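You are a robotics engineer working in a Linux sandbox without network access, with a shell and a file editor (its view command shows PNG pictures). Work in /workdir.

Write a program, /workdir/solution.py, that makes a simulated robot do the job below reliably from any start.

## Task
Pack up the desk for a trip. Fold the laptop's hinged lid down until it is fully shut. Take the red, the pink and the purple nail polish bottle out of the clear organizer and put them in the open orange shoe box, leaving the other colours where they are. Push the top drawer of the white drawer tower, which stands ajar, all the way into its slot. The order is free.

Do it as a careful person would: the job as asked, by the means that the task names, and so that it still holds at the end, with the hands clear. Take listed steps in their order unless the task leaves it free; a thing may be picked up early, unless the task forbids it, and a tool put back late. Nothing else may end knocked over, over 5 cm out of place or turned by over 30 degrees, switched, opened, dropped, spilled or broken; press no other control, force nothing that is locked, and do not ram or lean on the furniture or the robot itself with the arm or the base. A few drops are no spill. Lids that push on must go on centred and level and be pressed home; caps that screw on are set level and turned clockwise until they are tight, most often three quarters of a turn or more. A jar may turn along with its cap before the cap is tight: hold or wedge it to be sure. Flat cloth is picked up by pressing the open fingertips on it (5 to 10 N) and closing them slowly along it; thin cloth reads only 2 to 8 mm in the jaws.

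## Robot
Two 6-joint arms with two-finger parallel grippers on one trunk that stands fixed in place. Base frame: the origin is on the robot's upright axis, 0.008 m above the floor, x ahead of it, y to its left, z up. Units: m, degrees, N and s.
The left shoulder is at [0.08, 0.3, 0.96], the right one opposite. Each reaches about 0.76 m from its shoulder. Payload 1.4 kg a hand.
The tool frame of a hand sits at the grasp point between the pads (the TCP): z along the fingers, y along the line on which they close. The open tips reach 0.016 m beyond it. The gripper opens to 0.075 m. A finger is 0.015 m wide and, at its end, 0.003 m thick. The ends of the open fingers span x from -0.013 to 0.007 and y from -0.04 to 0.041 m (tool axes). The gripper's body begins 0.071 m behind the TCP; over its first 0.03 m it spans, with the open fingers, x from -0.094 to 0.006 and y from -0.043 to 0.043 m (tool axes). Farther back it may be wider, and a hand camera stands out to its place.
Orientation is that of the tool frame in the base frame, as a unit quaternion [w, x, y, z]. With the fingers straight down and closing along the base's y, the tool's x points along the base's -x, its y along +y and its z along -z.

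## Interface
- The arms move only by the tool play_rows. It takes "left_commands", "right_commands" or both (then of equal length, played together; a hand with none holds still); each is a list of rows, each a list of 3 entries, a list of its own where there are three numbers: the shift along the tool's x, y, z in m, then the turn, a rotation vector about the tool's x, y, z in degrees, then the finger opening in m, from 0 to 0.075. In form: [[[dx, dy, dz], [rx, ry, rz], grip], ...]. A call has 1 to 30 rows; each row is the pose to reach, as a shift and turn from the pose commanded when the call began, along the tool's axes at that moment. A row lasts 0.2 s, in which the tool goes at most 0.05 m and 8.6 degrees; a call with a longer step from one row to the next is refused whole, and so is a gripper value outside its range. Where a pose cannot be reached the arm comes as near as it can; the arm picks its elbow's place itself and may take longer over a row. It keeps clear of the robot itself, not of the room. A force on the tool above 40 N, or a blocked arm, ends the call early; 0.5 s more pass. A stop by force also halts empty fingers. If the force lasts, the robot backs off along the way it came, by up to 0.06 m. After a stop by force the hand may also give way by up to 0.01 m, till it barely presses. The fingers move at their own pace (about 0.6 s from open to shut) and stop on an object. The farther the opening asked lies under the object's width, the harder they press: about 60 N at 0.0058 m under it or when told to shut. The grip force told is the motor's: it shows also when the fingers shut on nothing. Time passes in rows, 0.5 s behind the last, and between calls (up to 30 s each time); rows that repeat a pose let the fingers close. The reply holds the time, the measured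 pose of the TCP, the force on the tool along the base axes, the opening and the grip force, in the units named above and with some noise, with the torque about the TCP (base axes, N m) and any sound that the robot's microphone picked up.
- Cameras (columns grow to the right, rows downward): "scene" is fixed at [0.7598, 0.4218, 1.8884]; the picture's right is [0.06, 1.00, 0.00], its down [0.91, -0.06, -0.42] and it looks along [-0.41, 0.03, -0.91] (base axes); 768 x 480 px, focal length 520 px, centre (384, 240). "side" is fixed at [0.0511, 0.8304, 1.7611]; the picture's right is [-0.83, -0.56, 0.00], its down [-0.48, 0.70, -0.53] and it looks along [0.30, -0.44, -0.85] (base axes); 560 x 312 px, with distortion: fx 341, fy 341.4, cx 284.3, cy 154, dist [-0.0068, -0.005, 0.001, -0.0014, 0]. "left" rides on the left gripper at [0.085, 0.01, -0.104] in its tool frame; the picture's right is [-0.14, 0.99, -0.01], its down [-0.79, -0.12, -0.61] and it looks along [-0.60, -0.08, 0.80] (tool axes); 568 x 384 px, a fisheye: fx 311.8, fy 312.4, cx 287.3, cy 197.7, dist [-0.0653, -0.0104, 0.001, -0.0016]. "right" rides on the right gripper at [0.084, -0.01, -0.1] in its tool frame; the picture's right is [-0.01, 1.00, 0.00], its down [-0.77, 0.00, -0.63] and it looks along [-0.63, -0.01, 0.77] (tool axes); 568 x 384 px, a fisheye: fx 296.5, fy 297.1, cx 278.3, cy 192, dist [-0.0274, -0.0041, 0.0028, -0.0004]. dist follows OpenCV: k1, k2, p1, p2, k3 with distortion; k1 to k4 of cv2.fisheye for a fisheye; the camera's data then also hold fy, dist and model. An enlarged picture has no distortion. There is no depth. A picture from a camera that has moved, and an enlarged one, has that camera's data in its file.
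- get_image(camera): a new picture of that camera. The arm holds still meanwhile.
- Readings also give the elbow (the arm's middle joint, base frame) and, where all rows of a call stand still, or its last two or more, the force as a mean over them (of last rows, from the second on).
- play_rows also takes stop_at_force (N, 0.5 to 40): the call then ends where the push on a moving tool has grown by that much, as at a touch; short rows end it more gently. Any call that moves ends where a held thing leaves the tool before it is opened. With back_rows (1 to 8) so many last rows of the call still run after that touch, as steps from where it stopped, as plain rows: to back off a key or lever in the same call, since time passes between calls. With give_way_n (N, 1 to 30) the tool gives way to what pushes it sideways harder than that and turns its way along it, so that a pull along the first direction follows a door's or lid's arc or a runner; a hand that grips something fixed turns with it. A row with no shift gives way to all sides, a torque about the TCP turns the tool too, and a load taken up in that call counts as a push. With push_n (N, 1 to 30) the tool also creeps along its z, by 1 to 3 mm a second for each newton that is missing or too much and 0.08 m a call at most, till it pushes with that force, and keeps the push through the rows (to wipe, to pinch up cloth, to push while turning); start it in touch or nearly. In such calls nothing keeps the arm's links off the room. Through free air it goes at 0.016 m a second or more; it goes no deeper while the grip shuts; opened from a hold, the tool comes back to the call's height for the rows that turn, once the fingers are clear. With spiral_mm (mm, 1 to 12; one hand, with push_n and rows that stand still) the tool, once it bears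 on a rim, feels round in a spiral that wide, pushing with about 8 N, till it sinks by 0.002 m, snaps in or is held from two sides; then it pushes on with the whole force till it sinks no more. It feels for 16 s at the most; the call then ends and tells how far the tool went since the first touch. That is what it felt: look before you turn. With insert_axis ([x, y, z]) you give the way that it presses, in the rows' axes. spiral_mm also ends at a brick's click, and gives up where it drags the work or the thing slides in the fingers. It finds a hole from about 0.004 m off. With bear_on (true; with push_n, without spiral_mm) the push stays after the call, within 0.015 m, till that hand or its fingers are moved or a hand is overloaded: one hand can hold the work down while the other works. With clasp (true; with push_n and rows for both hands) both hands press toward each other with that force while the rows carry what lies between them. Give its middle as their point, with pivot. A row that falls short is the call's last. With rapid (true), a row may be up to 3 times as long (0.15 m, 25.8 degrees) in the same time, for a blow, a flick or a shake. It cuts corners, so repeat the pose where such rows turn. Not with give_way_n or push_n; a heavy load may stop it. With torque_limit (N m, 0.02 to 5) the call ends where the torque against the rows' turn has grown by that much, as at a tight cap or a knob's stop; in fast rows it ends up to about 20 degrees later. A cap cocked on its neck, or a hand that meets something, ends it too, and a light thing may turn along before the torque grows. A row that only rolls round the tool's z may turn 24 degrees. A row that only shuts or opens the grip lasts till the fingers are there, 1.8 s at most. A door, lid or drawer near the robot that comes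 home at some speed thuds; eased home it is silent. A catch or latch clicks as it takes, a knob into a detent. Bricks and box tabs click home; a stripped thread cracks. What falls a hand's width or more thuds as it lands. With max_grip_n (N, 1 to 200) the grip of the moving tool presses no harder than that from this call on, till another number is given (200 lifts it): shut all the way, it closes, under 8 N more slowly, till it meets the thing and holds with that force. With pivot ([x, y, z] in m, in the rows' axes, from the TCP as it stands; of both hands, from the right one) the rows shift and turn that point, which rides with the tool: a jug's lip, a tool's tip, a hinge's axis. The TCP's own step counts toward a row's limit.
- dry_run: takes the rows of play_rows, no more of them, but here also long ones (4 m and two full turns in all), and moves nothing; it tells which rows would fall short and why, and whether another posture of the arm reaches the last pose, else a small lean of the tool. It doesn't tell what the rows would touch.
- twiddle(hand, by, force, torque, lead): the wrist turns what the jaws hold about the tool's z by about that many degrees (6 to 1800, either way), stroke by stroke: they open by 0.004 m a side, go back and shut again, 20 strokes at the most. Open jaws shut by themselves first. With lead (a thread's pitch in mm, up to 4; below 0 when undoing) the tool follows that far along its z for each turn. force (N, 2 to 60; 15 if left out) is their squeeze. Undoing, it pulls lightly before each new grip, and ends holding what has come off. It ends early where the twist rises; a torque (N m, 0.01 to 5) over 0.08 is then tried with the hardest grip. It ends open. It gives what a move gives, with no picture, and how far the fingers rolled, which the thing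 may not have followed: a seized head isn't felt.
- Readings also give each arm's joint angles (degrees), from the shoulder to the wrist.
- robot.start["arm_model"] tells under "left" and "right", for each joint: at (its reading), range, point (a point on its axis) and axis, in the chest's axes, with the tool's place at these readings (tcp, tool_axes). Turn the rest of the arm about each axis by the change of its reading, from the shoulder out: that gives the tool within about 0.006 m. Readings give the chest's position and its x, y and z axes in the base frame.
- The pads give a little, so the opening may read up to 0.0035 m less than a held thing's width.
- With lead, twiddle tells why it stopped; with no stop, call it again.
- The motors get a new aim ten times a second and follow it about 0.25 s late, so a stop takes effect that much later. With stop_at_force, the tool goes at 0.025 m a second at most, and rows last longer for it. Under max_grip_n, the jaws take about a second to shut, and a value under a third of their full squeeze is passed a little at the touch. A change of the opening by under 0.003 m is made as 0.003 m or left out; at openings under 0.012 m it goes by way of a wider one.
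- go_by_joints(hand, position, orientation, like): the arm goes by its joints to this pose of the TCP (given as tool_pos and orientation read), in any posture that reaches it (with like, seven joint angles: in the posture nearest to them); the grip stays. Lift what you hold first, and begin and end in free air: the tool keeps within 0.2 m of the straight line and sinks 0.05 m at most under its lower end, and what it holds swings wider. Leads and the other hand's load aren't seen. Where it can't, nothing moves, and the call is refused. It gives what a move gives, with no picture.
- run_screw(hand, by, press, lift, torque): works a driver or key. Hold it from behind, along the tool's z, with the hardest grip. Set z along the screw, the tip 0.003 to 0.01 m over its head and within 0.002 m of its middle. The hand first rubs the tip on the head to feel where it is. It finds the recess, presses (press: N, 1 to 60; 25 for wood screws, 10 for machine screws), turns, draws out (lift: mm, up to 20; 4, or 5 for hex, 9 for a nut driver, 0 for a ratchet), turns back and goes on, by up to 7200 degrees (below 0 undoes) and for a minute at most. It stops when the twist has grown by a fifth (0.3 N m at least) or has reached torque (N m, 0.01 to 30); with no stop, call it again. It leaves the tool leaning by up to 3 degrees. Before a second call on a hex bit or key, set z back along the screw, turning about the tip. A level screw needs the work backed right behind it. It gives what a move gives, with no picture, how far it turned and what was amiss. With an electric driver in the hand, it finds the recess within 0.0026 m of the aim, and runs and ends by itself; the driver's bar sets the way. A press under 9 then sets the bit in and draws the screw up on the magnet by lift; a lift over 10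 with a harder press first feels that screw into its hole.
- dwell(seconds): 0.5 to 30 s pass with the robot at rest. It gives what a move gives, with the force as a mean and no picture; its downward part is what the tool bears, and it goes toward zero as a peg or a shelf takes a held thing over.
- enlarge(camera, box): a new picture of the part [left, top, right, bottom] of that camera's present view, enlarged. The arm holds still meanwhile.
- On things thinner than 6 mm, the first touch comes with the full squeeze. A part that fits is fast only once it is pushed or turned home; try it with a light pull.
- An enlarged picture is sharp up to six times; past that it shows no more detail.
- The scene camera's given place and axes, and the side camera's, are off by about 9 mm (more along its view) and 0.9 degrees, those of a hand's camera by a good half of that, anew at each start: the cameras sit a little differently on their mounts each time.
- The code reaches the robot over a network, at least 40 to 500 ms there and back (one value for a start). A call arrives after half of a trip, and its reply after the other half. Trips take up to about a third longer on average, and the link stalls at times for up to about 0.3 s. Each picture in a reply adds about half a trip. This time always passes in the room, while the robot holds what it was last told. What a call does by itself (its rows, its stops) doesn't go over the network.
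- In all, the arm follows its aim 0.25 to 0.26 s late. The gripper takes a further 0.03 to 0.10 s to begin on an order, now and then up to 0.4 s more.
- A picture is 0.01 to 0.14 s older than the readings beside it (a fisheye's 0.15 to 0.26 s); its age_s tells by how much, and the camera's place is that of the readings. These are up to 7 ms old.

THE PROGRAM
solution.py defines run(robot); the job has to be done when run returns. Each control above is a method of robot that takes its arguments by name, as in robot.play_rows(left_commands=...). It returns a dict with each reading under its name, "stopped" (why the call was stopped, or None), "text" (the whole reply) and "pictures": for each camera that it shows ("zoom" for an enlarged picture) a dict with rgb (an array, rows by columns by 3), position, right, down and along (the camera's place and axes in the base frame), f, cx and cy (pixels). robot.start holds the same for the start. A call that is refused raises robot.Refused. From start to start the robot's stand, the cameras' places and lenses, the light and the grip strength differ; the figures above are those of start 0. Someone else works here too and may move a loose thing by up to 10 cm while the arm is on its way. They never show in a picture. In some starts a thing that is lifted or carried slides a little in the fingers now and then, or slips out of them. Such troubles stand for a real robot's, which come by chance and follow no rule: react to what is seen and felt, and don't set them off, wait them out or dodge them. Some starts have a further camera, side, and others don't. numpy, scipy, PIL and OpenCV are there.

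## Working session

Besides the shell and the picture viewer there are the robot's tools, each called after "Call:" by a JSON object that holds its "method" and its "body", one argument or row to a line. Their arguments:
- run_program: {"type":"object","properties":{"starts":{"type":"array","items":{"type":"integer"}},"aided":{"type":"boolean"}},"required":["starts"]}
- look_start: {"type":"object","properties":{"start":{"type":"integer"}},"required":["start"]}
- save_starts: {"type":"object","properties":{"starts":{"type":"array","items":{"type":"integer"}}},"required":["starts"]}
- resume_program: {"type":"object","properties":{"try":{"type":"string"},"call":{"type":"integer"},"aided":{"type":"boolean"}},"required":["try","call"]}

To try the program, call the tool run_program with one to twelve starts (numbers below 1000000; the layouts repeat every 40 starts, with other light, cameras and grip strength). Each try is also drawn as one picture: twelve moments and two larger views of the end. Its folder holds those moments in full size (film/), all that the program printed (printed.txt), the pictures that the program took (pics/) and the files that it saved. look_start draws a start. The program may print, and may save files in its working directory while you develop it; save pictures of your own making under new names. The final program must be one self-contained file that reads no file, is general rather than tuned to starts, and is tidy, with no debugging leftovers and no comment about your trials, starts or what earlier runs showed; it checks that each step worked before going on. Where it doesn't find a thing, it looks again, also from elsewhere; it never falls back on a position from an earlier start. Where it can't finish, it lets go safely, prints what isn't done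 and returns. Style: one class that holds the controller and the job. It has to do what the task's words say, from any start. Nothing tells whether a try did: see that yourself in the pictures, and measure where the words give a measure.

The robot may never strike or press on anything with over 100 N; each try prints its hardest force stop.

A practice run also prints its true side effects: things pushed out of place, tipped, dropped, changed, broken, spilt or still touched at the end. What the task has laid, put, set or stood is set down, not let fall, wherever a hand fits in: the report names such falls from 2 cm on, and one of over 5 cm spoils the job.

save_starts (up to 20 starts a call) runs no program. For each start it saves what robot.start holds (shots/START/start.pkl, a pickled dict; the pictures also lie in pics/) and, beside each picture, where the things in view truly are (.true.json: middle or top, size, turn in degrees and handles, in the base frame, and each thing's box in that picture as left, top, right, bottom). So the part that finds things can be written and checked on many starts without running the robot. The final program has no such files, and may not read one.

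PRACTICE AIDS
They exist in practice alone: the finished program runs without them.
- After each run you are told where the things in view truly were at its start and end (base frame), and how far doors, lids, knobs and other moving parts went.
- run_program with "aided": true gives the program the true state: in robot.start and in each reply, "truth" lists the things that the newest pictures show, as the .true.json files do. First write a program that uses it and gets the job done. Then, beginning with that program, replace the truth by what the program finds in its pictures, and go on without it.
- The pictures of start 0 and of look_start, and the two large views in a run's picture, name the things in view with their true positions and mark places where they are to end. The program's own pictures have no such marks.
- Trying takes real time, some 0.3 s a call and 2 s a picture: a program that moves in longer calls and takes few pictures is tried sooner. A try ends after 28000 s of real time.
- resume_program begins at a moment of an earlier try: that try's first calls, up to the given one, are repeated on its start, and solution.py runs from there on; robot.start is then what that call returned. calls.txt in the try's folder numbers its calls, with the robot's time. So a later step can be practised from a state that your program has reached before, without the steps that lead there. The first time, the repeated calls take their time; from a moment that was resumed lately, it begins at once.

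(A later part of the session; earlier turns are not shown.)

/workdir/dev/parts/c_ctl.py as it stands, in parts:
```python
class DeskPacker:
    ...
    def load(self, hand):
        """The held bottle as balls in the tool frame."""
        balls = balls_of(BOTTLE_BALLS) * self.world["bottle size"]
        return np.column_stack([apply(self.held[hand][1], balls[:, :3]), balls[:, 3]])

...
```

```bash
cd /workdir; cat dev/parts/f_job.py
```

```text
    # ------------------------------------------------------------------ the laptop

    def find_laptop(self, hand):
        """Look along the desk from in front of it until the screen and the keys are seen."""
        self.grip(hand, WIDE)
        for along in self.world["box"][1] + np.array([0.23, 0.35, 0.12]):
            places = itertools.product((-0.04, 0.0, 0.04), [along], (0.3, 0.34))
            stances = stances_at(places, (0, 12), (20, 30, 40))
            self.go(hand, self.choose(hand, stances, stances[:, 0] + 0.002 * stances[:, 3:5].sum(1)))
            if self.sees_screen(self.look(hand), along + 0.06):
                return
        raise RuntimeError("no open laptop was seen")

    def sees_screen(self, view, along):
        fits = [self.fit(view, ["laptop"], {"laptop": (0.04, 0.05, 6, 10)},
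                         world={**self.world, "laptop": np.array([0.29, y, 0, angle])})
                for y in (along - 0.1, along, along + 0.1) for angle in (45, 75, 105)]
        return self.adopt(fits, "laptop", 0.7)

    def hook(self, hand, angle, grasp=0.025, press=0.004):
        """The stance in which the shut fingers lie over the lid's free edge at this opening."""
        lid = lid_pose(self.world, angle)
        shoulder = within(self.desk_pose(self.world) @ lid, SHOULDERS[hand])
        side = np.clip(shoulder[1], -0.04, 0.04)
        stances = []
        for pitch in np.arange(10, 86, 2.5):
            rise = np.radians(max(angle + pitch - 90, 0))
            tip = (grasp * np.cos(rise) + press - LID_LENGTH, side, LID_BACK + grasp * np.sin(rise))
            stances.extend(stances_at([apply(lid, tip)], [self.world["laptop"][2]], [pitch], FINGERTIP))
        stances = np.array(stances)
        dislike = 0.1 * ((stances[:, 4] - 25 - 0.15 * angle) / 20) ** 2
        return self.choose(hand, stances, dislike, opening=SHUT, ignore=["laptop"])

    def shut_laptop(self):
        hand, first_go = "left", "laptop" not in self.world
        if first_go:
            self.find_laptop(hand)
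        self.grip(hand, SHUT)
        self.go(hand, moved(self.hook(hand, self.world["laptop"][3]), (-0.025, 0, 0.045)))
        self.look(hand, **{"laptop": (0.003, 0.003, 0.7, 1.5)} if first_go else {})
        arc = [self.hook(hand, angle) for angle in np.linspace(self.world["laptop"][3], 0, 12)]
        self.follow(hand, [moved(arc[0], 0.03 * Z), moved(arc[0], 0.018 * Z)], 0.012)
        self.settle(hand, moved(arc[0], 0.018 * Z), 0.005)
        self.follow(hand, arc[0], 0.01)
        home = self.push_home(hand, arc)
        self.follow(hand, moved(self.stance(hand), (-0.02, 0, 0.16 if home else 0.06)))
        if not home or self.sees_screen(self.look(hand), self.world["laptop"][1]):
            raise RuntimeError("the laptop's lid is not shut")
        self.world["laptop"] = self.world["laptop"] * (1, 1, 1, 0)
        self.shut.add("laptop")

    # ------------------------------------------------------------------ the drawer

    def drawer_gap(self, hand):
        if not self.find_drawer(self.inspect([hand], np.array([-0.04, 0, -0.04]))):
            raise RuntimeError("the drawer's handle was not seen")
        return self.world["drawer"][0]

    def shut_drawer(self):
        """Push on the handle's bar with the back of the shut fingers."""
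        x, z, radius, _ = DRAWER_HANDLE
        stances = stances_at([(x - radius, y, z) for y in (-0.012, 0, 0.012)],
                             range(-45, 46, 5), [55], KNUCKLE)
        back = -(self.world["drawer"][0] + 0.03) * X
        costs = {hand: self.rate(hand, stances, [back], opening=SHUT, ignore=["drawer"])
                 + 0.005 * np.abs(stances[:, 3]) for hand in SHOULDERS}
        hand = min(costs, key=lambda hand: costs[hand].min())
        home = stances[costs[hand].argmin()]
        touch = moved(home, -max(self.drawer_gap(hand), 0.005) * X)
        self.grip(hand, SHUT)
        self.go(hand, moved(touch, -0.03 * X), 0.006)
        self.follow(hand, touch, 0.01)
        felt = self.push_home(hand, [touch, moved(home, 0.008 * X)])
        self.follow(hand, moved(self.stance(hand), -0.06 * X), 0.02)
        if self.drawer_gap(hand) > (0.007 if felt else 0.001):
            raise RuntimeError("the drawer is not home")
        self.shut.add("drawer")

    # ------------------------------------------------------------------ the bottles

    def box_spots(self):
        depths = np.array([0.05, 0.06, 0.075, 0.09, 0.105, 0.135, 0.16]) - BOX_SIZE[0] * self.world["box"][3] / 2
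        return apply(box_pose(self.world), list(itertools.product(depths, (0, -0.04, 0.04), [BOX_WALL])))

    def stands(self, name):
        return bottle_pose(self.world, name)[2, 2] > 0.95

    def strain(self, hand, stances, opening, *ignore):
        """Cost of holding a bottle in each of these stances, and of rising from it."""
        awkward = ((stances[:, 3:] - (0, 32, 0)) / (110, 45, 25)) ** 2
        return self.rate(hand, stances, [0.06 * Z], opening=opening, ignore=ignore) + awkward.sum(1)

    def hold(self, name):
        """How far up a bottle to grip it, and its width there: the cap, unless it lies."""
        lies = bottle_pose(self.world, name)[2, 2] < 0.3
        return np.multiply((0.022, 2 * BOTTLE_BODY[0]) if lies else (0.056, 2 * BOTTLE_CAP[0]),
                           self.world["bottle size"])

    def grasps(self, hand, name):
        """Stances in which a hand may take a bottle, and their costs."""
        pose, (height, width) = bottle_pose(self.world, name), self.hold(name)
        if self.stands(name):
            stances = stances_at([apply(pose, height * Z)], YAWS, PITCHES, PAD)
            return stances, self.strain(hand, stances, width + 0.02, name, "organizer")
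        stances = stances_at([apply(pose, height * Z) + 0.004 * Z], range(-120, 121, 10), PITCHES, PAD,
                             range(-20, 21, 10))
        askew = poses_of(stances)[:, :3, 1] @ pose[:3, 2]
        return stances, self.strain(hand, stances, width + 0.01, name) / 3 + (askew / 0.2) ** 2

    def plan_transfer(self, name):
        """The hand and the stance to take a bottle with; and, if that hand cannot bring it
        to the box, the spot on the tower where the other hand can take over."""
        spots = np.vstack([RELAY_SPOTS, self.box_spots()[:15]])
        stances = stances_at(spots + 0.056 * Z, YAWS, PITCHES, PAD)
        tilt = 0.5 * ((PITCHES[:, None] - PITCHES) / 8) ** 4 * self.stands(name)
        onward, via, plans = {}, {}, []
        for hand in SHOULDERS:
            cost = self.strain(hand, stances, 0.034, name).reshape(len(spots), len(YAWS), -1).min(1)
            via[hand], onward[hand] = cost, (cost[len(RELAY_SPOTS):].min(0) + tilt).min(1)
        for hand in SHOULDERS:
            grasps, cost = self.grasps(hand, name)
            pitches = np.searchsorted(PITCHES, grasps[:, 4])
            plans.append((cost + onward[hand][pitches], hand, grasps, None))
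            for i, spot in enumerate(RELAY_SPOTS):
                rest = 1 + min((via[other][i] + onward[other]).min() for other in SHOULDERS)
                plans.append((cost + (via[hand][i] + tilt).min(1)[pitches] + rest, hand, grasps, [spot]))
        cost, hand, grasps, relays = min(plans, key=lambda plan: plan[0].min())
        if cost.min() > 20:
            raise RuntimeError(f"no hand can bring the {name} bottle to the box")
        return hand, grasps[cost.argmin()], relays

    def take_bottle(self, hand, name, grasp):
        """Close in on a bottle from above, looking again on the way, and lift it."""
        (height, width), fallen = self.hold(name), not self.stands(name)
        doubts = {name: (0.003, 0.003, 0.001, 0, 2 * fallen, 5 * fallen)}
        offset = moved(grasp, -apply(bottle_pose(self.world, name), height * Z))
        hover = max(grasp[2], 0.055) + 0.04 - grasp[2]

        def aim(shift):
            return moved(offset, apply(bottle_pose(self.world, name), height * Z) + shift)

        self.grip(hand, width + 0.02)
        self.go(hand, aim(hover * Z), 0.004)
        self.look(hand, **doubts)
        self.settle(hand, aim((hover - 0.005) * Z), 0.003)
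        self.follow(hand, aim(0.85 * width * Z), 0.01)
        self.look(hand, **doubts)
        self.settle(hand, aim(0.7 * width * Z))
        self.grip(hand, width + 0.009)
        self.follow(hand, aim(-0.001 * Z), 0.006)
        self.settle(hand, aim(-0.001 * Z), 0.004, 2)
        self.held[hand] = name, np.linalg.inv(self.pose(hand)) @ bottle_pose(self.world, name)
        self.grip(hand, SHUT)
        self.follow(hand, [aim((0.005, -0.002, 0.025)), aim((0.005, -0.002, hover + 0.05))], 0.012)
        self.check_load(hand)

    def check_load(self, hand, **things):
        """Make sure that the bottle is still in the fingers, and see how it sits there."""
        name, seat = self.held[hand]
        if self.state[hand + "_grip_width"] < 0.006:
            raise RuntimeError(f"the {name} bottle is not in the fingers")
        view = self.look(hand, **things)
        pose = self.pose(hand) @ seat
        fits = [self.fit(view, [name], {name: (0.003, 0.003, 0.003, 4, 8, 0)},
                         world={**self.world, name: bottle_entry(frame(-slid * Z) @ pose)})
                for slid in (0, 0.007, 0.014)]
        if self.adopt(fits, name, 0.55):
            self.held[hand] = name, np.linalg.inv(self.pose(hand)) @ bottle_pose(self.world, name)

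    def landing(self, hand, spots):
        """The best stance that sets the held bottle on one of the spots, upright or flat.

        The spots near the first are kept free for the bottles that are still to come.
        """
        (name, seat), load = self.held[hand], self.load(hand)
        lean = np.clip(np.degrees(seat[1, 2]), -10, 10)
        drops = (0,) if seat[2, 2] < -0.3 < 0.2 < -seat[0, 2] else (0, 0.012, 0.024)
        places = [spot + drop * Z for spot in spots for drop in drops]
        stances = stances_at(places, YAWS[4:-4], PITCHES, load[0, :3], [lean])
        up = poses_of(stances)[:, 2, :3]
        stances[:, 2] -= (up @ (load - load[0])[:, :3].T - load[:, 3]).min(1)
        tilt = np.degrees(np.arccos((up @ seat[:3, 2]).clip(-1, 1)))
        cost = self.strain(hand, stances, self.state[hand + "_grip_width"] + 0.02)
        cost += np.minimum(0.5 * (tilt / 8) ** 4, 5 + ((tilt - 90) / 45) ** 2)
        dislike = 600 * np.tile(drops, len(spots))
        if len(spots) > 1 and any(other != name and not self.packed(other) for other in POLISH):
            dislike = dislike + 60 * (0.06 - np.linalg.norm(places - places[0], axis=1)).clip(0)
        return stances[np.argmin(cost + dislike.repeat(len(stances) // len(places)))]

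    def put_bottle(self, hand, relays=None):
        """Set the held bottle down in the box, or on one of the relay spots if any are given."""
        name, boxed = self.held[hand][0], relays is None
        for height in (0.14 if boxed else 0.05, 0.015):
            goal = self.landing(hand, self.box_spots() if boxed else relays)
            self.go(hand, self.above(hand, goal, height), 0.002 + 0.05 * height)
            if height > 0.02:
                self.check_load(hand, **{"box": BOX_DOUBT} if boxed else {})
        self.follow(hand, moved(goal, -0.002 * Z), 0.006)
        self.world[name] = bottle_entry(self.pose(hand) @ self.held.pop(hand)[1])
        self.grip(hand, self.state[hand + "_grip_width"] + 0.02)
        self.follow(hand, [moved(goal, 0.02 * Z), self.above(hand, goal, 0.09)], 0.012)

    def above(self, hand, stance, height):
        """A stance so much higher, and drawn back as far as the lamp or the reach demands."""
        slants = np.arange(0, 0.5, 0.1)
        backward = frame(turn=stance[3] * Z)[:3, 0] * -height
        stances = np.array([moved(stance, height * Z + slant * backward) for slant in slants])
        return self.choose(hand, stances, 0.5 * slants)

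    def packed(self, name):
        return name in self.world and self.in_box(self.world[name][:3])

    def confirm(self, hand, name):
        """See from close by where a bottle is, and how it rests."""
        merit, entry = self.find_bottle(self.inspect([hand], self.world[name][:3]), name)
        self.world[name] = entry
        if merit < 0.3:
            del self.world[name]
            raise RuntimeError(f"the {name} bottle is not where it was expected")

    def pack_bottle(self, name):
        if name not in self.world:
            raise RuntimeError(f"the {name} bottle was not found")
        seen_by = None
        for _ in range(8):
            if self.packed(name):
                return
            hand, grasp, relays = self.plan_transfer(name)
            if hand != seen_by:
                self.confirm(seen_by := hand, name)
                continue
            self.take_bottle(hand, name, grasp)
            self.put_bottle(hand, relays)
            seen_by = None
            if relays is None:
                self.confirm(hand, name)
        raise RuntimeError(f"the {name} bottle is not in the box")

    # ------------------------------------------------------------------ the job

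    def withdraw(self):
        """Set down what is held and park both arms."""
        for hand in SHOULDERS:
            if hand in self.held and self.state[hand + "_grip_width"] < 0.006:
                del self.world[self.held.pop(hand)[0]]
            if hand in self.held:
                self.put_bottle(hand, RELAY_SPOTS)
        for hand in SHOULDERS:
            self.park(hand) if "organizer" in self.world else self.tuck_in(hand)

    def open_steps(self):
        steps = {f"shut the {name}": step for name, step
                 in (("laptop", self.shut_laptop), ("drawer", self.shut_drawer)) if name not in self.shut}
        return steps | {f"put the {name} bottle in the box": functools.partial(self.pack_bottle, name)
                        for name in POLISH if not self.packed(name)}

    def attempt(self, label, step):
        try:
            step()
        except (RuntimeError, self.robot.Refused) as trouble:
            print(f"Could not {label} this time: {trouble}")
            self.failures[label] += 1
            return False
        return True

    def pack_up(self):
        """Work through the open steps; after any trouble, and at the end, look things over."""
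        for _ in range(12):
            if self.attempt("get clear", self.withdraw) and self.attempt("look round", self.survey):
                steps = [(label, step) for label, step in self.open_steps().items()
                         if self.failures[label] < 4]
                if not steps:
                    break
                for label, step in sorted(steps, key=lambda item: self.failures[item[0]]):
                    if not self.attempt(label, step):
                        break
        self.attempt("get clear", self.withdraw)
        for label in self.open_steps():
            print(f"Not done: {label}")


def run(robot):
    DeskPacker(robot).pack_up()
```

```bash
cd /workdir; cat dev/parts/d_see.py dev/parts/e_find.py; cat dev/z_dev.py
```

```text
    # ------------------------------------------------------------------ seeing

    def picture(self, camera, box=None):
        """A new picture, with what the hand or the lens's rim hides blanked out."""
        if box is None:
            view = dict(self.robot.get_image(camera=camera)["pictures"][camera])
        else:
            view = dict(self.robot.enlarge(camera=camera, box=box)["pictures"]["zoom"])
        axes = np.column_stack([view["right"], view["down"], view["along"]])
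        view["name"], view["pose"] = camera, frame(view["position"], turn_of(axes))
        view["log"] = cv2.GaussianBlur(np.log(view["rgb"].astype(np.float32) + 20), (0, 0), 0.8)
        if camera in self.opening:
            view["reading"] = self.reading(camera)
            view["pose"] = np.linalg.inv(view["reading"]) @ view["pose"]
            view["whole"] = view["log"].copy()
            view["log"][self.blind_spots(view)] = np.nan
        return view

    def blind_spots(self, view):
        hand = view["name"]
        rows, columns = np.indices(view["rgb"].shape[:2])
        rim = np.hypot(columns - view["cx"], rows - view["cy"]) > 0.8 * view["f"]
        mask = (rim & (cv2.blur(view["rgb"], (5, 5)).max(2) < 14)).astype(np.uint8)
        camera = view["pose"] @ frame(*self.world[hand + " mount"].reshape(2, 3))
        finger = np.array([*FINGER_INNER, *FINGER_OUTER, (0.007, 0.024, -0.055),
                           (0.007, 0.024, -0.071), (0.007, 0, -0.071), (-0.095, 0, -0.05)])
        finger[:, 1] += self.state[hand + "_grip_width"] / 2
        plate = list(itertools.product((-0.094, 0.006), (-0.045, 0, 0.045), (-0.06, -0.1)))
        for part in (finger, finger * (1, -1, 1), plate):
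            hull = cv2.convexHull(project(view, within(camera, part)).astype(np.int32))
            cv2.fillConvexPoly(mask, hull, 1)
        return cv2.dilate(mask, np.ones((7, 7), np.uint8)) > 0

    def camera_pose(self, view, world):
        name = view["name"]
        if name in self.opening:
            mount = view["pose"] @ frame(*world[name + " mount"].reshape(2, 3))
            return self.corrected(name, view["reading"], world) @ mount
        error = frame(*world[name].reshape(2, 3))
        return np.linalg.inv(self.desk_pose(world)) @ view["pose"] @ error

    def outlines(self, names, view, world, eye):
        """The outlines of the named things, by name."""
        fixed = {"furniture": furniture_outline, "drawer": drawer_outline, "box": box_outline,
                 "laptop": laptop_outline, "organizer": organizer_outline}
        edges = {}
        for name in names:
            if name in fixed:
                edges[name] = fixed[name](world, eye)
            elif name == "fingers":
                hand = self.corrected(view["name"], view["reading"], world)
                edges[name] = placed(hand, fingers_outline(self.state[view["name"] + "_grip_width"]))
            else:
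                edges.update(bottle_outlines(world, eye, name))
        return edges

    def fit(self, view, names, doubts, search=True, world=None):
        """Fit the named things' outlines to a picture.

        doubts gives the standard deviations of the entries of the world that may change.
        Returns the fitted world and, for each thing, the share of its edges that matched.
        """
        start = world or self.world
        sigmas = np.concatenate(list(doubts.values()))
        free = np.eye(len(sigmas))[sigmas > 0] * sigmas
        cuts = np.cumsum([len(doubt) for doubt in doubts.values()])

        def shifted(shift):
            parts = np.split(shift @ free, cuts[:-1])
            return {**start, **{key: start[key] + part for key, part in zip(doubts, parts)}}

        def traced(shift):
            trial = shifted(shift)
            camera = self.camera_pose(view, trial)
            edges = self.outlines(names, view, trial, camera[:3, 3])
            owners = np.repeat(list(edges), [len(points) for points in edges.values()])
            return trace(view, camera, np.concatenate(list(edges.values()))), owners

        def motion_at(shift, pixels):
            nudged = np.array([traced(shift + 1e-5 * e)[0][0] for e in np.eye(len(shift))])
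            return np.where(np.abs(nudged - pixels) < 0.05, nudged - pixels, 0) / 1e-5

        def refined(shift, reaches):
            for reach in reaches:
                (pixels, normals, steps), _ = traced(shift)
                offset, found, _ = nearest_edges(view, pixels, normals, steps, reach)
                slope = (motion_at(shift, pixels) * normals).sum(2)
                change = np.zeros(len(shift))
                for slack in np.geomspace(reach, max(reach / 3, 1.0), 5):
                    weight = found / (1 + ((offset - change @ slope) / slack) ** 2) ** 2 / slack ** 2
                    change = np.linalg.solve((slope * weight) @ slope.T + 4 * np.eye(len(shift)),
                                             (slope * weight) @ offset - 4 * shift)
                shift = shift + change
            lines, owner = traced(shift)
            offset, found, visible = nearest_edges(view, *lines, 2)
            merit = (found * np.exp(-0.5 * offset ** 2)).sum() - 0.5 * shift @ shift
            shares = {name: found[owner == name].sum() / max(visible[owner == name].sum(), 20)
                      for name in names}
            return merit, shift, shares

        seeds = [np.zeros(len(free))]
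        if search:
            lines, _ = traced(seeds[0])
            seeds += likely_shifts(view, *lines, motion_at(seeds[0], lines[0]), 5)
        _, shift, _ = max((refined(seed, (7, 4, 3)) for seed in seeds), key=lambda r: r[0])
        _, shift, shares = refined(shift, (3, 2, 2))
        return shifted(shift), shares

    def guess_desks(self, view, count=4):
        """Rough places for the furniture: pale tops with coloured floor in front of them."""
        cell, half, yaws = 0.01, 70, range(-90, 91, 3)
        x, y = np.meshgrid(np.arange(-0.6, 1.6, cell), np.arange(-1.3, 1.5, cell))
        ground = np.dstack([x, y, np.full_like(x, TOWER_HEIGHT)])
        plan = sample(view["log"], project(view, within(view["pose"], ground)))
        pale = np.nan_to_num(np.clip((0.3 - (plan[..., 0] - plan[..., 2])) * 6, -1, 1))
        pale[(pale > 0) & (plan[..., 2] < np.log(130))] = 0
        around = np.dstack([*np.meshgrid(*[np.arange(-half, half + 1) * cell] * 2),
                            np.zeros((2 * half + 1,) * 2)])
        scores = []
        for yaw in yaws:
            u, v, _ = np.moveaxis(within(frame(turn=yaw * Z), around), 2, 0)
            tower, desk = ((u > x0) & (u < x1) & (v > y0) & (v < y1)
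                           for x0, x1, y0, y1 in (TOWER_TOP, DESK_TOP))
            floor = ~tower & ~desk & (u > -0.15) & (u < 0.35) & (v > -0.25)
            pattern = 1.5 * tower + desk * (u < 0.2) * np.sign(v - 0.37) - floor
            scores.append(cv2.filter2D(pale, -1, pattern.astype(np.float32)))
        scores = np.array(scores) * (np.hypot(x, y) < 0.9)
        for _ in range(count):
            turn, *best = np.unravel_index(scores.argmax(), scores.shape)
            at = x[*best], y[*best]
            scores[:, np.hypot(x - at[0], y - at[1]) < 0.12] = 0
            yield np.array([*at, TOWER_HEIGHT, yaws[turn]])

    def adopt(self, fits, name, least):
        """Take over the best of some fits if enough of the thing's edges matched."""
        world, shares = max(fits, key=lambda fit: fit[1][name], default=(None, {name: 0}))
        if shares[name] >= least:
            self.world = world
        return shares[name] >= least

    def find_desk(self, view):
        name = view["name"]
        if "drawer" in self.world:
            fits = [self.fit(view, ["furniture"], {name: (0.008, 0.008, 0.012, 0.7, 0.7, 0.7)})]
            return self.adopt(fits, "furniture", 0.5)
        doubts = {"desk": (0.025, 0.025, 0.01, 3), name: (0, 0, 0, 0.5, 0.5, 0.5)}
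        fits = [self.fit(view, ["furniture"], doubts, world={**self.world, "desk": guess})
                for guess in self.guess_desks(view)]
        if not self.adopt(fits, "furniture", 0.6):
            return False
        return self.find_drawer(view, 0)

    def find_drawer(self, view, least=0.5):
        fits = [self.fit(view, ["drawer"], {"drawer": (0.01,)}, False, {**self.world, "drawer": out})
                for out in np.arange(0, 0.13, 0.007)[:, None]]
        return self.adopt(fits, "drawer", least)

    def find_box(self, view):
        if "box" in self.world:
            fits = [self.fit(view, ["box"], {"box": (0.003, 0.003, 0.5, 0.003)}, False)]
            if self.adopt(fits, "box", 0.7):
                return True
            fits.append(self.fit(view, ["box"], {"box": (0.05, 0.05, 10, 0.003)}))
            return self.adopt(fits, "box", 0.45)
        fits = [self.fit(view, ["box"], {"box": (0.06, 0.06, 8, 0.05)},
                         world={**self.world, "box": np.array([0.25, y, 0, 1])})
                for y in np.arange(DESK_TOP[2] + 0.12, DESK_TOP[3], 0.15)]
        return self.adopt(fits, "box", 0.45)

    def find_organizer(self, view):
        """Note the bottles on the tower by their black caps, and the clear tray around them."""
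        levels = ORGANIZER_FLOOR + np.linspace(*BOTTLE_CAP[1:3], 4) * self.world["bottle size"]
        plans, (grid, *_) = zip(*(self.plan_view(view, cap_mask(view), level) for level in levels))
        plan = np.mean(plans, axis=0)
        caps = cv2.GaussianBlur(plan, (0, 0), 2) - cv2.GaussianBlur(plan, (0, 0), 10)
        caps *= distance_to(block(*TOWER_TOP, 0, 1), grid) < -0.01
        self.bystanders = [np.array([x, y, ORGANIZER_FLOOR]) for x, y, _ in peaks(caps, grid, 0.4, 14)]
        if not self.bystanders:
            return False
        x, y, _ = np.mean(self.bystanders, axis=0)
        guess = {"organizer": np.array([x + 0.035, y, 0, 0.165, 0.22]), **self.world}
        fit = self.fit(view, ["organizer"], {"organizer": (0.02, 0.02, 8, 0.008, 0.014)}, world=guess)
        return self.adopt([fit], "organizer", 0.3)

    def in_box(self, places):
        length, width, _ = BOX_SIZE * self.world["box"][3] / 2
        return distance_to(block(-length, length, -width, width, -1, 1, box_pose(self.world)), places) < 0

    def beside_organizer(self, place):
        """How far a place lies outside the organizer."""
        depth, width = self.world["organizer"][3:] / 2
        return distance_to(block(-depth, depth, -width, width, -1, 1, organizer_pose(self.world)), place)

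    def ground(self, place):
        """Height of what a bottle at this place rests on."""
        if place[1] > DESK_TOP[2]:
            return DESK_LEVEL + BOX_WALL * self.in_box(place)
        return ORGANIZER_FLOOR * (self.beside_organizer(place) < 0)

    def plan_view(self, view, image, level):
        """An image as it lies on a level plane over the tower and the desk, and its grid."""
        x, y = np.meshgrid(np.arange(-0.06, 0.6, 0.002), np.arange(-0.18, 0.74, 0.002))
        grid = np.dstack([x, y, np.full_like(x, level)])
        pixels = project(view, within(self.camera_pose(view, self.world), grid))
        return np.nan_to_num(sample(image.astype(np.float32), pixels)), grid

    def find_bottle(self, view, name):
        """Try each patch of a bottle's colour for a bottle that stands, lies or leans.

        Returns how convincing the best of them is, from 0 to 1, and its entry.
        """
        colour, dark = polish_mask(view, name), cap_mask(view)
        masks = np.dstack([colour + 0.5 * (dark & ~colour), dark]).astype(np.float32)
        plan, grid = self.plan_view(view, np.dstack([colour, dark]), 0.022)
        patches = cv2.GaussianBlur(plan, (0, 0), 4) - 1.5 * cv2.GaussianBlur(plan, (0, 0), 14)
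        capped = cv2.dilate(patches[..., 1], np.ones((51, 51))) > 0.08
        overhang = np.minimum(*(distance_to(block(*top, -1, 1), grid) for top in (TOWER_TOP, DESK_TOP)))
        scores = patches[..., 0] - 20 * overhang.clip(-0.025, 0)
        scores *= capped & (overhang < 0.011) & (patches[..., 0] > 0.08)
        best = 0.0, None
        for place, (tilt, favour) in itertools.product(peaks(scores, grid, 0.08, 6), TILTS.items()):
            leans = 0 < tilt < 90
            if best[0] > 0.7 or leans and self.beside_organizer(place) > 0.04 and not self.in_box(place):
                continue
            entries = resting_entries(place * (X + Y) + self.ground(place) * Z, tilt)
            filled = self.likeness(view, entries, masks)
            if filled.max() > 0.3:
                doubts = {name: (0.003, 0.003, 0.001, 0, 10 * leans, 10 * (tilt > 0))}
                world, shares = self.fit(view, [name], doubts,
                                         world={**self.world, name: entries[filled.argmax()]})
                merit = favour * shares[name] ** 0.5 * self.likeness(view, world[name][None], masks)[0]
                best = max(best, (merit, world[name]), key=lambda guess: guess[0])
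        return best

    def likeness(self, view, entries, masks):
        """How well the masks fill each bottle's body and cap, with none of its colour around."""
        camera, axes, likeness = self.camera_pose(view, self.world), axes_of(entries), 1.0
        spread = np.array(list(itertools.product((-0.4, 0.4), repeat=3)))
        for part, shape in enumerate((BOTTLE_BODY, BOTTLE_CAP)):
            radius, foot, top, *_ = shape * self.world["bottle size"]
            heights = np.linspace(foot + 0.7 * radius, top - 0.7 * radius, 4).repeat(8)[:, None]
            points = entries[:, None, :3] + heights * axes[:, None] + radius * np.tile(spread, (4, 1))
            filled = np.nan_to_num(sample(masks, project(view, within(camera, points))))[..., part]
            seen = in_sight(self.world, camera[:3, 3], points)
            likeness = likeness * (filled * seen).sum(1) / np.maximum(seen.sum(1), 10)
        angles = np.linspace(0, 2 * np.pi, 16, endpoint=False)[:, None]
        ring = 0.03 * (np.cos(angles) * camera[:3, 0] + np.sin(angles) * camera[:3, 1])
        ring = ring + (entries[:, :3] + axes * BOTTLE_BODY[2] / 2)[:, None]
        around = sample(masks, project(view, within(camera, ring)))[..., 0] > 0.75
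        return likeness * (1 - 2 * around.mean(1))

    def close_up(self, view, region):
        """An enlarged picture of the part of a view that holds a block."""
        pose, half, _ = region
        corners = apply(pose, list(itertools.product((-1, 1), repeat=3)) * half)
        pixels = project(view, within(self.camera_pose(view, self.world), corners))
        size = np.array(view["rgb"].shape[1::-1])
        low = np.clip(pixels.min(0), 0, size - 60)
        high = np.clip(pixels.max(0), low + 60, size)
        return self.picture(view["name"], np.concatenate([low, high]).astype(int).tolist())

    def overviews(self):
        """Pictures of the fixed cameras in which the furniture and the box were found."""
        for camera in ("scene", "side"):
            if camera in self.robot.start["pictures"]:
                view = self.picture(camera)
                if camera in self.located or self.find_desk(view):
                    self.located.add(camera)
                    if self.find_box(view):
                        yield view

    def vantages(self):
        """Pictures in which to look for bottles, the handiest first."""
        found = False
        for view in self.overviews():
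            reach = self.world["box"][1] + 0.13
            view = self.close_up(view, block(-0.03, 0.43, -0.16, reach, 0, BOX_SIZE[2]))
            found = found or self.find_organizer(view)
            if found:
                yield view
        if not found:
            raise RuntimeError("the desk, the shoe box and the organizer were not all found")
        for hands, place in ((SHOULDERS, apply(organizer_pose(self.world), (-0.09, 0.05, 0))),
                             (["left"], apply(box_pose(self.world), -0.09 * X))):
            with contextlib.suppress(RuntimeError):
                yield self.inspect(hands, place)

    def survey(self):
        """With the arms out of the way, find the box and the bottles outside it anew."""
        merits = {name: 0.3 for name in POLISH if not self.packed(name)}
        self.world = {key: value for key, value in self.world.items() if key not in merits}
        for view in self.vantages():
            for name in merits:
                merit, entry = self.find_bottle(view, name)
                if merit > merits[name]:
                    merits[name], self.world[name] = merit, entry
            merits = {name: merit for name, merit in merits.items() if merit < 0.55}
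            if not merits:
                break
        for name in POLISH.keys() & self.world.keys():
            cap = apply(bottle_pose(self.world, name), 0.055 * Z)
            self.bystanders = [p for p in self.bystanders if np.linalg.norm((p - cap)[:2]) > 0.022]

    def inspect(self, hands, place):
        """Look down at a place from in front of it with the hand that gets there best."""
        height = place[2] + (0.29 if self.in_box(place) else 0.24)
        stances = np.concatenate([
            stances_at([apply(frame(place, yaw * Z), (-back, 0, 0)) * (1, 1, 0) + height * Z],
                       [yaw], range(10, 36, 5), HAND_CAMERA)
            for yaw in range(-30, 31, 15) for back in (0.12, 0.16, 0.2, 0.24)])
        eyes = poses_of(stances)[:, :3] @ (*HAND_CAMERA, 1)
        dislike = np.abs(stances[:, 3:5]) @ (0.002, 0.01) + ~in_sight(self.world, eyes, place + 0.015 * Z)
        dislike += np.abs(np.linalg.norm((eyes - place)[:, :2], axis=1) - 0.16)
        options = []
        for hand in hands:
            cost = self.rate(hand, stances, opening=WIDE) + dislike
            options.append((cost.min(), hand, stances[cost.argmin()]))
        _, hand, stance = min(options)
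        self.go(hand, stance)
        self.grip(hand, WIDE)
        return self.look(hand)

    def look(self, hand, **things):
        """Find where a hand truly is by its camera; the things may shift within their doubts."""
        view = self.picture(hand)
        if self.opening[hand] == WIDE and self.mount_quality[hand] < 0.95:
            doubts = {hand + " mount": (0.004, 0.004, 0.008, 0.3, 0.3, 0.3)}
            fit = self.fit({**view, "log": view["whole"]}, ["fingers"], doubts)
            if self.adopt([fit], "fingers", max(0.65, self.mount_quality[hand])):
                self.mount_quality[hand] = fit[1]["fingers"]
        doubts = {hand: np.repeat((0.007, 1.5) if hand in self.located else (0.02, 3.5), 3),
                  "box": BOX_DOUBT, "bottle size": (0.01,), **things}
        names = list(dict.fromkeys(["furniture", "box", *things]))
        world, shares = self.fit(view, names, doubts)
        if shares["box"] < 0.45 and next(self.overviews(), None):
            world, shares = self.fit(view, names, doubts)
        if max(shares.values()) > 0.55 and all(shares[name] > 0.45 for name in things):
            self.world = world
            self.located.add(hand)
        elif things or hand not in self.located:
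            raise RuntimeError(f"the {hand} camera does not show what was expected")
        return view



# ---- development wrapper
import pickle, time, traceback, os
np.set_printoptions(precision=3, suppress=True, linewidth=220)
class Dev(DeskPacker):
    def __init__(s, robot):
        super().__init__(robot); s.f = open('log.txt', 'w'); s.n = 0; s.rec = []; s.last = None; s.depth = 0; s.seen = {}
    def say(s, *a):
        print(f"{s.state['time_s']:6.1f}", *a, file=s.f, flush=True)
    def play(s, hand, steps, **o):
        try: super().play(hand, steps, **o)
        finally:
            t = [l for l in s.state['text'].split('\n') if not l.startswith(('left', 'right', 'chest', 'time_s'))]
            s.say('    ', hand[0], len(steps), s.stance(hand)[:3], s.stance(hand)[3:].round(0), 'F', s.force(hand).round(0), 'g', s.state[hand + '_grip_width'], s.state['stopped'] or '', 'thud' * ('heard' in ' '.join(t)))
    def flush(s):
        if s.last is None: return
        view, names = s.last; s.last = None; im = view['rgb'][:, :, ::-1].copy()
        try:
            w = s.world; names = [n for n in dict.fromkeys(names) if n == 'furniture' or w.get(n) is not None]
            if names:
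                cam = s.camera_pose(view, w); l = trace(view, cam, np.concatenate([e for n in names for e in s.outlines([n], view, w, cam[:3, 3]).values()])); _, f, vis = nearest_edges(view, *l, 2)
                for q, g, v in zip(l[0], f, vis):
                    if v: cv2.circle(im, (int(q[0]), int(q[1])), 1, (0, 255, 0) if g else (255, 0, 255), -1)
        except Exception as e: s.say('draw', e)
        if view['name'] in s.opening: im = im[::-1, ::-1].copy()
        cv2.putText(im, str(s.n), (5, 22), 0, .8, (0, 255, 255), 2); cv2.imwrite(f'v{s.n:03d}.jpg', im)
    def picture(s, camera, box=None):
        s.flush(); v = super().picture(camera, box); s.n += 1; s.last = (v, [])
        s.rec.append(({k: x for k, x in v.items() if k not in ('log', 'whole')}, dict(s.world), {k: x for k, x in s.state.items() if k != 'pictures'}, dict(s.opening), list(s.bystanders), dict(s.held)))
        s.say('  pic', s.n, camera, box or ''); return v
    def fit(s, view, names, doubts, *a, **k):
        w, sh = super().fit(view, names, doubts, *a, **k)
        if s.last: s.last[1].extend(names)
        if len(names) > 1 or names == ['fingers']: s.say('   fit', {n: round(float(x), 2) for n, x in sh.items()}, *[f'{n}:{w[n]}' for n in doubts])
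        return w, sh
    def adopt(s, fits, name, least):
        r = super().adopt(fits, name, least); s.say('   adopt', name, r, np.sort([f[1][name] for f in fits])[::-1][:4], s.world.get(name, '')); return r
    def route(s, hand, goal):
        t = time.time(); p = super().route(hand, goal); g = s.gaps(hand, p)
        s.say('  route', hand, goal, 'n', len(p), 'gap', g.min().round(3), 'at', np.unravel_index(g.argmin(), g.shape)[0], 'obst', g.min(0).argmin(), 'of', g.shape[1], f'{time.time()-t:.1f}s'); return p
def _wrap(n):
    def f(s, *a, **k):
        (n in ('find_bottle','landing','plan_transfer')) or s.say('>', n, *[x for x in a if isinstance(x, str)]); t = time.time()
        try: r = getattr(DeskPacker, n)(s, *a, **k)
        except Exception as e: s.say('!!', n, repr(e)); raise
        if r is not None: s.say('<', n, *[x for x in a if isinstance(x, str)], str(r).replace('array','').replace('np.float64',''), f'{time.time()-t:.1f}s')
        return r
    setattr(Dev, n, f)
for _n in 'shut_laptop shut_drawer plan_transfer take_bottle put_bottle landing survey withdraw find_bottle push_home'.split():
    if hasattr(DeskPacker, _n): _wrap(_n)
def run(robot):
    d = Dev(robot); t = time.time()
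    try: d.pack_up()
    except Exception: print(traceback.format_exc()[-500:]); d.say(traceback.format_exc())
    d.flush(); pickle.dump(d.rec, open('rec.pkl', 'wb')); print('t', d.state['time_s'], round(time.time() - t), 'pics', d.n)
```

```bash
cd /workdir; ls runs | tail -12; W=150 dev/sm 011_start3 '> push_home' 70
```

```text
010_start1
010_start24
010_start3
010_start31
010_start4
010_start5
011_start1
011_start10
011_start3
011_start6
011_start8
011_start9
 34.3 > push_home left
 35.3 l 2 [.184 .513 .222] [- 36 ] F [3 1 2] g .0 
 36.8 l 4 [.183 .515 .221] [ 36 ] F [4 1 2] g .0 
 38.2 l 4 [.181 .516 .22] [ 35 1] F [6 2 4] g .0 
 39.3 l 2 [.18 .517 .22] [ 36 1] F [8 2 5] g .0 
 40.5 l 3 [.178 .518 .219] [1 35 1] F [7  4] g .0 
 41.6 l 2 [.175 .518 .217] [1 35 1] F [10 2 7] g .0 
 42.6 l 2 [.166 .518 .213] [1 34 1] F [7 2 5] g .0 
 43.9 l 3 [.154 .518 .205] [1 33 1] F [8 3 7] g .0 
 45.1 l 3 [.146 .519 .201] [1 34 2] F [9 1 8] g .0 
 46.3 l 3 [.141 .52 .198] [1 34 2] F [9 1 10] g .0 
 47.4 l 2 [.137 .513 .19] [ 33 ] F [10 - 7] g .0 
 48.4 l 2 [.127 .51 .179] [ 31 -] F [10 1 8] g .0 
 49.6 l 3 [.112 .509 .163] [- 30 -1] F [9  8] g .0 
 50.9 l 3 [.097 .508 .144] [- 29 -1] F [7 1 8] g .0 
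 52.2 l 3 [.093 .508 .131] [-1 29 -1] F [4 -2 10] g .0 
 53.5 l 3 [.082 .506 .113] [- 27 -1] F [3 - 12] g .0 
 54.7 l 3 [.073 .506 .091] [-1 27 -1] F [3 -1 11] g .0 
 56.0 l 3 [.07 .506 .07] [- 25 -2] F [2  11] g .0 
 57.2 l 3 [.069 .506 .05] [-1 25 -2] F [  11] g .0 
 58.2 l 2 [.069 .505 .048] [-1 25 -2] F [ 2 11] g .0 
 59.5 l 3 [.067 .507 .044] [- 25 -1] F [1 - 11] g .0 
 60.7 l 3 [.065 .506 .041] [- 24 -1] F [2 2 12] g .0 
 61.8 l 3 [.063 .506 .039] [- 24 -1] F [2 1 14] g .0 
 62.6 l 3 [.063 .506 .039] [- 23 -2] F [3 2 14] g .0 
 63.4 l 3 [.063 .506 .039] [- 23 -2] F [3 2 14] g .0 
 64.3 l 3 [.063 .506 .039] [- 23 -2] F [3 2 14] g .0 
 65.1 l 3 [.063 .506 .039] [- 23 -2] F [2 1 14] g .0 
 66.0 l 3 [.063 .506 .039] [- 23 -2] F [2 2 15] g .0 
 66.8 l 3 [.063 .506 .039] [- 23 -1] F [5 2 14] g .0 
 67.6 l 3 [.062 .506 .039] [- 24 -1] F [4 2 14] g .0 
 68.5 l 3 [.062 .506 .039] [- 24 -1] F [4 2 15] g .0 
 69.3 l 3 [.062 .506 .039] [- 24 -1] F [4 1 13] g .0 
 70.1 l 3 [.062 .506 .039] [- 24 -1] F [4 1 15] g .0 
 71.0 l 3 [.062 .506 .039] [- 24 -1] F [3 1 14] g .0 
 71.8 l 3 [.062 .506 .039] [- 24 -1] F [4 2 13] g .0 
 72.7 l 3 [.062 .506 .039] [- 24 -1] F [4 2 14] g .0 
 73.5 l 3 [.062 .506 .039] [- 24 -1] F [4 2 14] g .0 
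 74.4 l 3 [.062 .506 .039] [- 24 -1] F [4 2 14] g .0 
 79.6 l 23 [.168 .552 .262] [7 77 18] F [-2 -1 ] g .0 
 79.6 < push_home left False 61.3s
 81.1 l 4 [.149 .553 .318] [7 76 17] F [2 -1 -2] g .0 
 81.1 !! shut_laptop RuntimeError("the laptops lid is not shut")
 81.1 > withdraw
 81.1 route left [-.153 .129 .268 -73.742 22.019 -4.894] gap .023 at 17 obst 42
 86.6 l 22 [-.151 .13 .27] [-74 22 -4] F [-1 3 -6] g .0 
 86.6 > survey
 86.6 pic 7 scene 
 86.6 adopt box True [.93] [.208 .261 -.176 .974]
 86.6 pic 8 scene [311, 216, 585, 480]
 86.6 adopt organizer True [.521] [.242 .082 -.331 .162 .219]
 86.6 < find_bottle red ((.7448870751178134), ([.194, .098, .004,  ,  , ])) .2s
 86.6 < find_bottle pink ((.7808768354731144), ([.181, .06 , .004,  ,  , ])) .2s
 86.6 < find_bottle purple ((.5955165316965212), ([.181, .025, .004,  ,  , ])) .7s
 86.6 > shut_drawer
 86.6 route right [-.141 -.058 .156 30 30 ] gap .02 at 35 obst 1
 94.5 r 24 [-.142 -.066 .16] [29 30 ] F [-5 1 -1] g .075 
 94.5 pic 9 right 
 94.5 fit {fingers: .95} right mount:[.004 -.006 .002 .044 .12 .202]
 94.5 adopt fingers True [.955] 
 94.5 fit {furniture: .71, box: .96} right:[-.012 .017 -.01 -1.91 3.483 -4.938] S[1]
 94.5 adopt drawer True [1 1 1 1] [.045]
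 98.1 r 2 [-.15 -.047 .151] [34 27 -1] F [-4  -1] g .0 
 98.1 route right [-.114 -.012 -.127  55 ] gap .019 at 0 obst 1
 103.6 r 22 [-.115 -.011 -.128] [1 55 ] F [-3 - 4] g .0 
 105.3 r 5 [-.081 -.012 -.124] [- 56 -] F [-6  7] g .0 
 105.3 > push_home right
 106.3 r 2 [-.078 -.013 -.129] [- 55 -] F [-6 -1 4] g .0 
 107.4 r 2 [-.077 -.013 -.133] [- 53 -] F [-7 - 5] g .0 
 108.8 r 4 [-.076 -.014 -.132] [- 54 -] F [-3 -1 -1] g .0 
```

```bash
cd /workdir; ls runs/011_start3 | head -5; sed -n 38,50p runs/011_start3/calls.txt | cut -c1-220; python3 - <<'E'
import pickle
r=pickle.load(open('runs/011_start3/rec.pkl','rb'))
print(r[6][2].keys()); print(r[6][2]['text'][:900])
s=pickle.load(open('shots/3/start.pkl','rb'))
print(s['arm_model']['left'])
E
cat runs/011_start3/printed.txt | cut -c1-150 | head -20
```

```text
calls.txt
film
film.png
log.txt
pics
38 61.8 s play_rows
39 62.6 s play_rows
40 63.4 s play_rows
41 64.3 s play_rows
42 65.1 s play_rows
43 66.0 s play_rows
44 66.8 s play_rows
45 67.6 s play_rows
46 68.5 s play_rows
47 69.3 s play_rows
48 70.1 s play_rows
49 71.0 s play_rows
50 71.8 s play_rows
dict_keys(['stopped', 'text', 'time_s', 'left_tool_pos', 'left_orientation', 'left_wrist_force', 'left_moment', 'left_grip_width', 'left_grasp_force', 'left_joint angles', 'left_elbow', 'right_tool_pos', 'right_orientation', 'right_wrist_force', 'right_moment', 'right_grip_width', 'right_grasp_force', 'right_joint angles', 'right_elbow', "left joints allow a turn about the tool's z of", 'chest position', 'chest axes'])
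time_s: 86.6
left_tool_pos: [0.2851, 0.1726, 1.0319]
left_orientation: [0.209, 0.253, 0.943, -0.051]
left_wrist_force: [-2.7, 1.6, -5.8]
left_moment: [0.03, -0.13, 0.06]
left_grip_width: 0.0
left_grasp_force: 14.9
left_joint angles: [29.9, -15.3, 0.0, 106.7, 63.6, 90.5, -0.3]
left_elbow: [0.0169, 0.3249, 1.2151]
right_tool_pos: [0.261, -0.4675, 1.0309]
right_orientation: [0.205, 0.327, 0.92, -0.075]
right_wrist_force: [2.4, -1.2, 0.8]
right_moment: [-0.03, 0.0, 0.06]
right_grip_width: 0.075
right_grasp_force: 0.0
right_joint angles: [-39.7, -14.9, 0.0, 106.7, 62.9, 89.9, -0.6]
right_elbow: [0.0229, -0.269, 1.215]
left joints allow a turn about the tool's z of: [120.0, -120.0]
chest position: [-0.0001, 0.0001, 0.9601]
chest axes: [[1.0, 0.0, 0.0], [0.0, 1.0, 0.0], [0.0, 0.0, 1.0]]
{'at': [-78.2, 19.53, 0.0, 103.2, 56.87, 90.4, -77.97], 'range': [[-148.0, 173.0], [-88.0, 118.0], [0.0, 0.0], [2.0, 175.0], [-88.0, 88.0], [2.0, 178.0], [-118.0, 118.0]], 'point': [[0.06, 0.3, -0.0409], [0.0641, 0.3196, 0.0], [0.0641, 0.3196, 0.0], [0.0822, 0.4059, 0.2488], [0.131, 0.6394, 0.1668], [0.1391, 0.6786, 0.0931], [0.1309, 0.6403, 0.0575]], 'axis': [[0.0, 0.0, -1.0], [-0.9789, 0.2046, 0.0], [0.0, 0.0, 0.0], [-0.9789, 0.2046, 0.0], [-0.9789, 0.2046, 0.0], [0.2046, 0.9788, 0.0071], [0.0054, -0.0084, 1.0]], 'slides': [False, False, False, False, False, False, False], 'tcp': [0.0861, 0.6412, -0.0732], 'tool_axes': [[-1.0, -0.004, 0.0054], [-0.004, 1.0, 0.0084], [-0.0054, 0.0084, -1.0]]}
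Could not shut the laptop this time: the laptop's lid is not shut
Could not shut the drawer this time: the right arm was stopped: stopped in row 4 (right hand): the arm was blocked (hand on something outside); the co
Could not shut the laptop this time: the laptop's lid is not shut
Could not get clear this time: there is no clear way for the left hand
Could not get clear this time: there is no clear way for the left hand
Could not get clear this time: there is no clear way for the left hand
Could not get clear this time: there is no clear way for the left hand
Could not get clear this time: there is no clear way for the left hand
Could not get clear this time: there is no clear way for the left hand
Could not get clear this time: there is no clear way for the left hand
Could not get clear this time: there is no clear way for the left hand
Could not get clear this time: there is no clear way for the left hand
Could not get clear this time: there is no clear way for the left hand
Not done: shut the laptop
Not done: shut the drawer
t 336.0 408 pics 30
```

```bash
cd /workdir; W=110 dev/sm 011_start3 '> push_home' 34 2; echo; W=110 dev/sm 011_start8 '> push_home' 34 2 | tail -24
```

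```text
 105.3 > push_home right
 106.3 r 2 [-.078 -.013 -.129] [- 55 -] F [-6 -1 4] g .0 
 107.4 r 2 [-.077 -.013 -.133] [- 53 -] F [-7 - 5] g .0 
 108.8 r 4 [-.076 -.014 -.132] [- 54 -] F [-3 -1 -1] g .0 
 110.3 r 4 [-.076 -.014 -.131] [- 54 -1] F [-17 -1 7] g .0 
 111.7 r 4 [-.075 -.015 -.13] [- 54 -1] F [-13 -1 2] g .0 
 113.2 r 4 [-.069 -.016 -.128] [- 55 -1] F [-15 -1 2] g .0 
 114.2 r 2 [-.06 -.015 -.128] [- 55 -1] F [-23 1 7] g .0 
 115.2 r 2 [-.048 -.015 -.127] [- 56 -1] F [-11 -1 -3] g .0 
 116.5 r 3 [-.032 -.015 -.127] [- 56 -1] F [-19 -1 3] g .0 
 117.5 r 2 [-.029 -.015 -.127] [- 56 -1] F [-18 -1 3] g .0 
 119.2 r 5 [-.028 -.016 -.126] [- 56 -1] F [-18 - 1] g .0 
 120.8 r 5 [-.025 -.016 -.124] [- 57 -1] F [-20 -1 -] g .0 
 122.3 r 4 [-.024 -.017 -.122] [- 57 -1] F [-23  -4] g .0 
 124.2 r 4 [-.028 -.015 -.123] [- 55 -1] F [-13 1 7] g .0 stopped in row 4 (right hand): the arm was blocked (
 124.2 !! push_home RuntimeError(the right arm was stopped: stopped in row 4 (right hand): the arm was blocked
 124.2 !! shut_drawer RuntimeError(the right arm was stopped: stopped in row 4 (right hand): the arm was block
 124.2 > withdraw
 124.2 route right [-.636 -.274 .272 -82.463 21.506 -.195] gap -.04 at 0 obst 6
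 131.5 r 30 [-.396 -.167 .24] [-48 38 2] F [2 - ] g .0 
 134.6 r 12 [-.652 -.271 .241] [-83 22 3] F [2 3 -4] g .0 
 134.6 > survey
 134.6 pic 10 scene 
 134.6 adopt box True [.93] [.208 .26 -.133 .972]
 134.6 pic 11 scene [311, 216, 585, 480]
 134.6 adopt organizer True [.479] [.248 .08 -.315 .159 .223]
 134.6 < find_bottle red ((.73549930879288), ([.194, .098, .004,  ,  , ])) .3s
 134.6 < find_bottle pink ((.7742464863171171), ([.181, .06 , .004,  ,  , ])) .2s
 134.6 < find_bottle purple ((.6114895427954671), ([.181, .025, .004,  ,  , ])) .6s
 134.6 < plan_transfer red (left, ([.19 , .099, .063, -7.5 , 38 , ]), None) 1.1s
 134.6 route left [.135 .098 .16  10 ] gap .036 at 21 obst 43
 141.4 l 14 [.133 .097 .163] [-1 11 -1] F [-1 -1 -1] g .0 
 142.9 l 2 [.134 .098 .163] [-1 10 -] F [-1 1 ] g .075 
 142.9 pic 12 left 

 89.3 r 3 [-.033 -.016 -.13] [ 56 -] F [-18 -1 4] g .0 
 90.3 r 2 [-.032 -.016 -.13] [ 55 -] F [-19 -1 3] g .0 
 91.9 r 5 [-.03 -.017 -.128] [ 56 -1] F [-17 -1 ] g .0 
 93.5 r 5 [-.029 -.018 -.126] [- 57 -1] F [-19 -1 -2] g .0 
 95.1 r 5 [-.025 -.018 -.125] [- 58 -1] F [-19 -1 -5] g .0 
 96.5 r 4 [-.023 -.019 -.123] [- 58 -1] F [-18 -1 -7] g .0 
 98.4 r 4 [-.031 -.016 -.116] [- 56 -1] F [-32 2 20] g .0 stopped in row 4 (right hand): the arm was blocked (
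 98.4 !! push_home RuntimeError(the right arm was stopped: stopped in row 4 (right hand): the arm was blocked 
 98.4 !! shut_drawer RuntimeError(the right arm was stopped: stopped in row 4 (right hand): the arm was blocke
 98.4 > withdraw
 98.4 route right [-.679 -.253 .274 -92.635 21.419 .52] gap -.04 at 0 obst 6
 105.7 r 30 [-.397 -.152 .256] [-52 36 -] F [6 -3 3] g .0 
 108.9 r 13 [-.679 -.253 .273] [-93 22 ] F [2 2 -2] g .0 
 108.9 > survey
 108.9 pic 7 scene 
 108.9 adopt box True [.924] [.211 .263 .38 1.077]
 108.9 pic 8 scene [146, 0, 429, 295]
 108.9 adopt organizer True [.958] [.227  2.146 .171 .222]
 108.9 < find_bottle red ((.7291072506189211), ([.162, .073, .004,  ,  , ])) .2s
 108.9 < find_bottle pink ((.8676018674854062), ([.172, .035, .004,  ,  , ])) .2s
 108.9 < find_bottle purple ((.8296367633741675), ([.169, -.001, .004,  ,  , ])) .2s
 108.9 < plan_transfer red (left, ([.158, .073, .064, 7.5 , 34 , ]), None) 1.1s
 108.9 route left [.103 .073 .16  10 ] gap .028 at 22 obst 39
 115.2 l 15 [.102 .073 .162] [- 10 -] F [-4 5 -1] g .0 
```

```bash
cd /workdir; cat dev/exp.sh; cat > dev/x2.py <<'E'

def run(robot):
    print(robot.start['text'])
    r = robot.play_rows(left_commands=[[[0,0,0.01],[0,0,0],0.0],[[0,0,0.02],[0,0,0],0.0]])
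    print([l for l in r['text'].split('\n') if not l.startswith(('right','chest'))], list(r))
    r = robot.dry_run(left_commands=[[[0,0,0.01],[0,0,0],0.0],[[0,0,0.05],[0,0,0],0.0]])
    print(r['text'][:600], list(r))
    r = robot.dry_run(left_commands=[[[0,0,0.0],[0,0,0],0.0]])
    print(r['text'][:600], list(r))
E
dev/exp.sh x2.py; grep -n 'blocked' runs/011_start3/printed.txt | head -1
```

```text
#!/bin/bash
# exp.sh file.py : parts + dev wrapper + experiment
cd /workdir/dev && cat parts/*.py z_dev.py "$1" > ../solution.py
2:Could not shut the drawer this time: the right arm was stopped: stopped in row 4 (right hand): the arm was blocked (hand on something outside); the commanded pose is now the measured one
```

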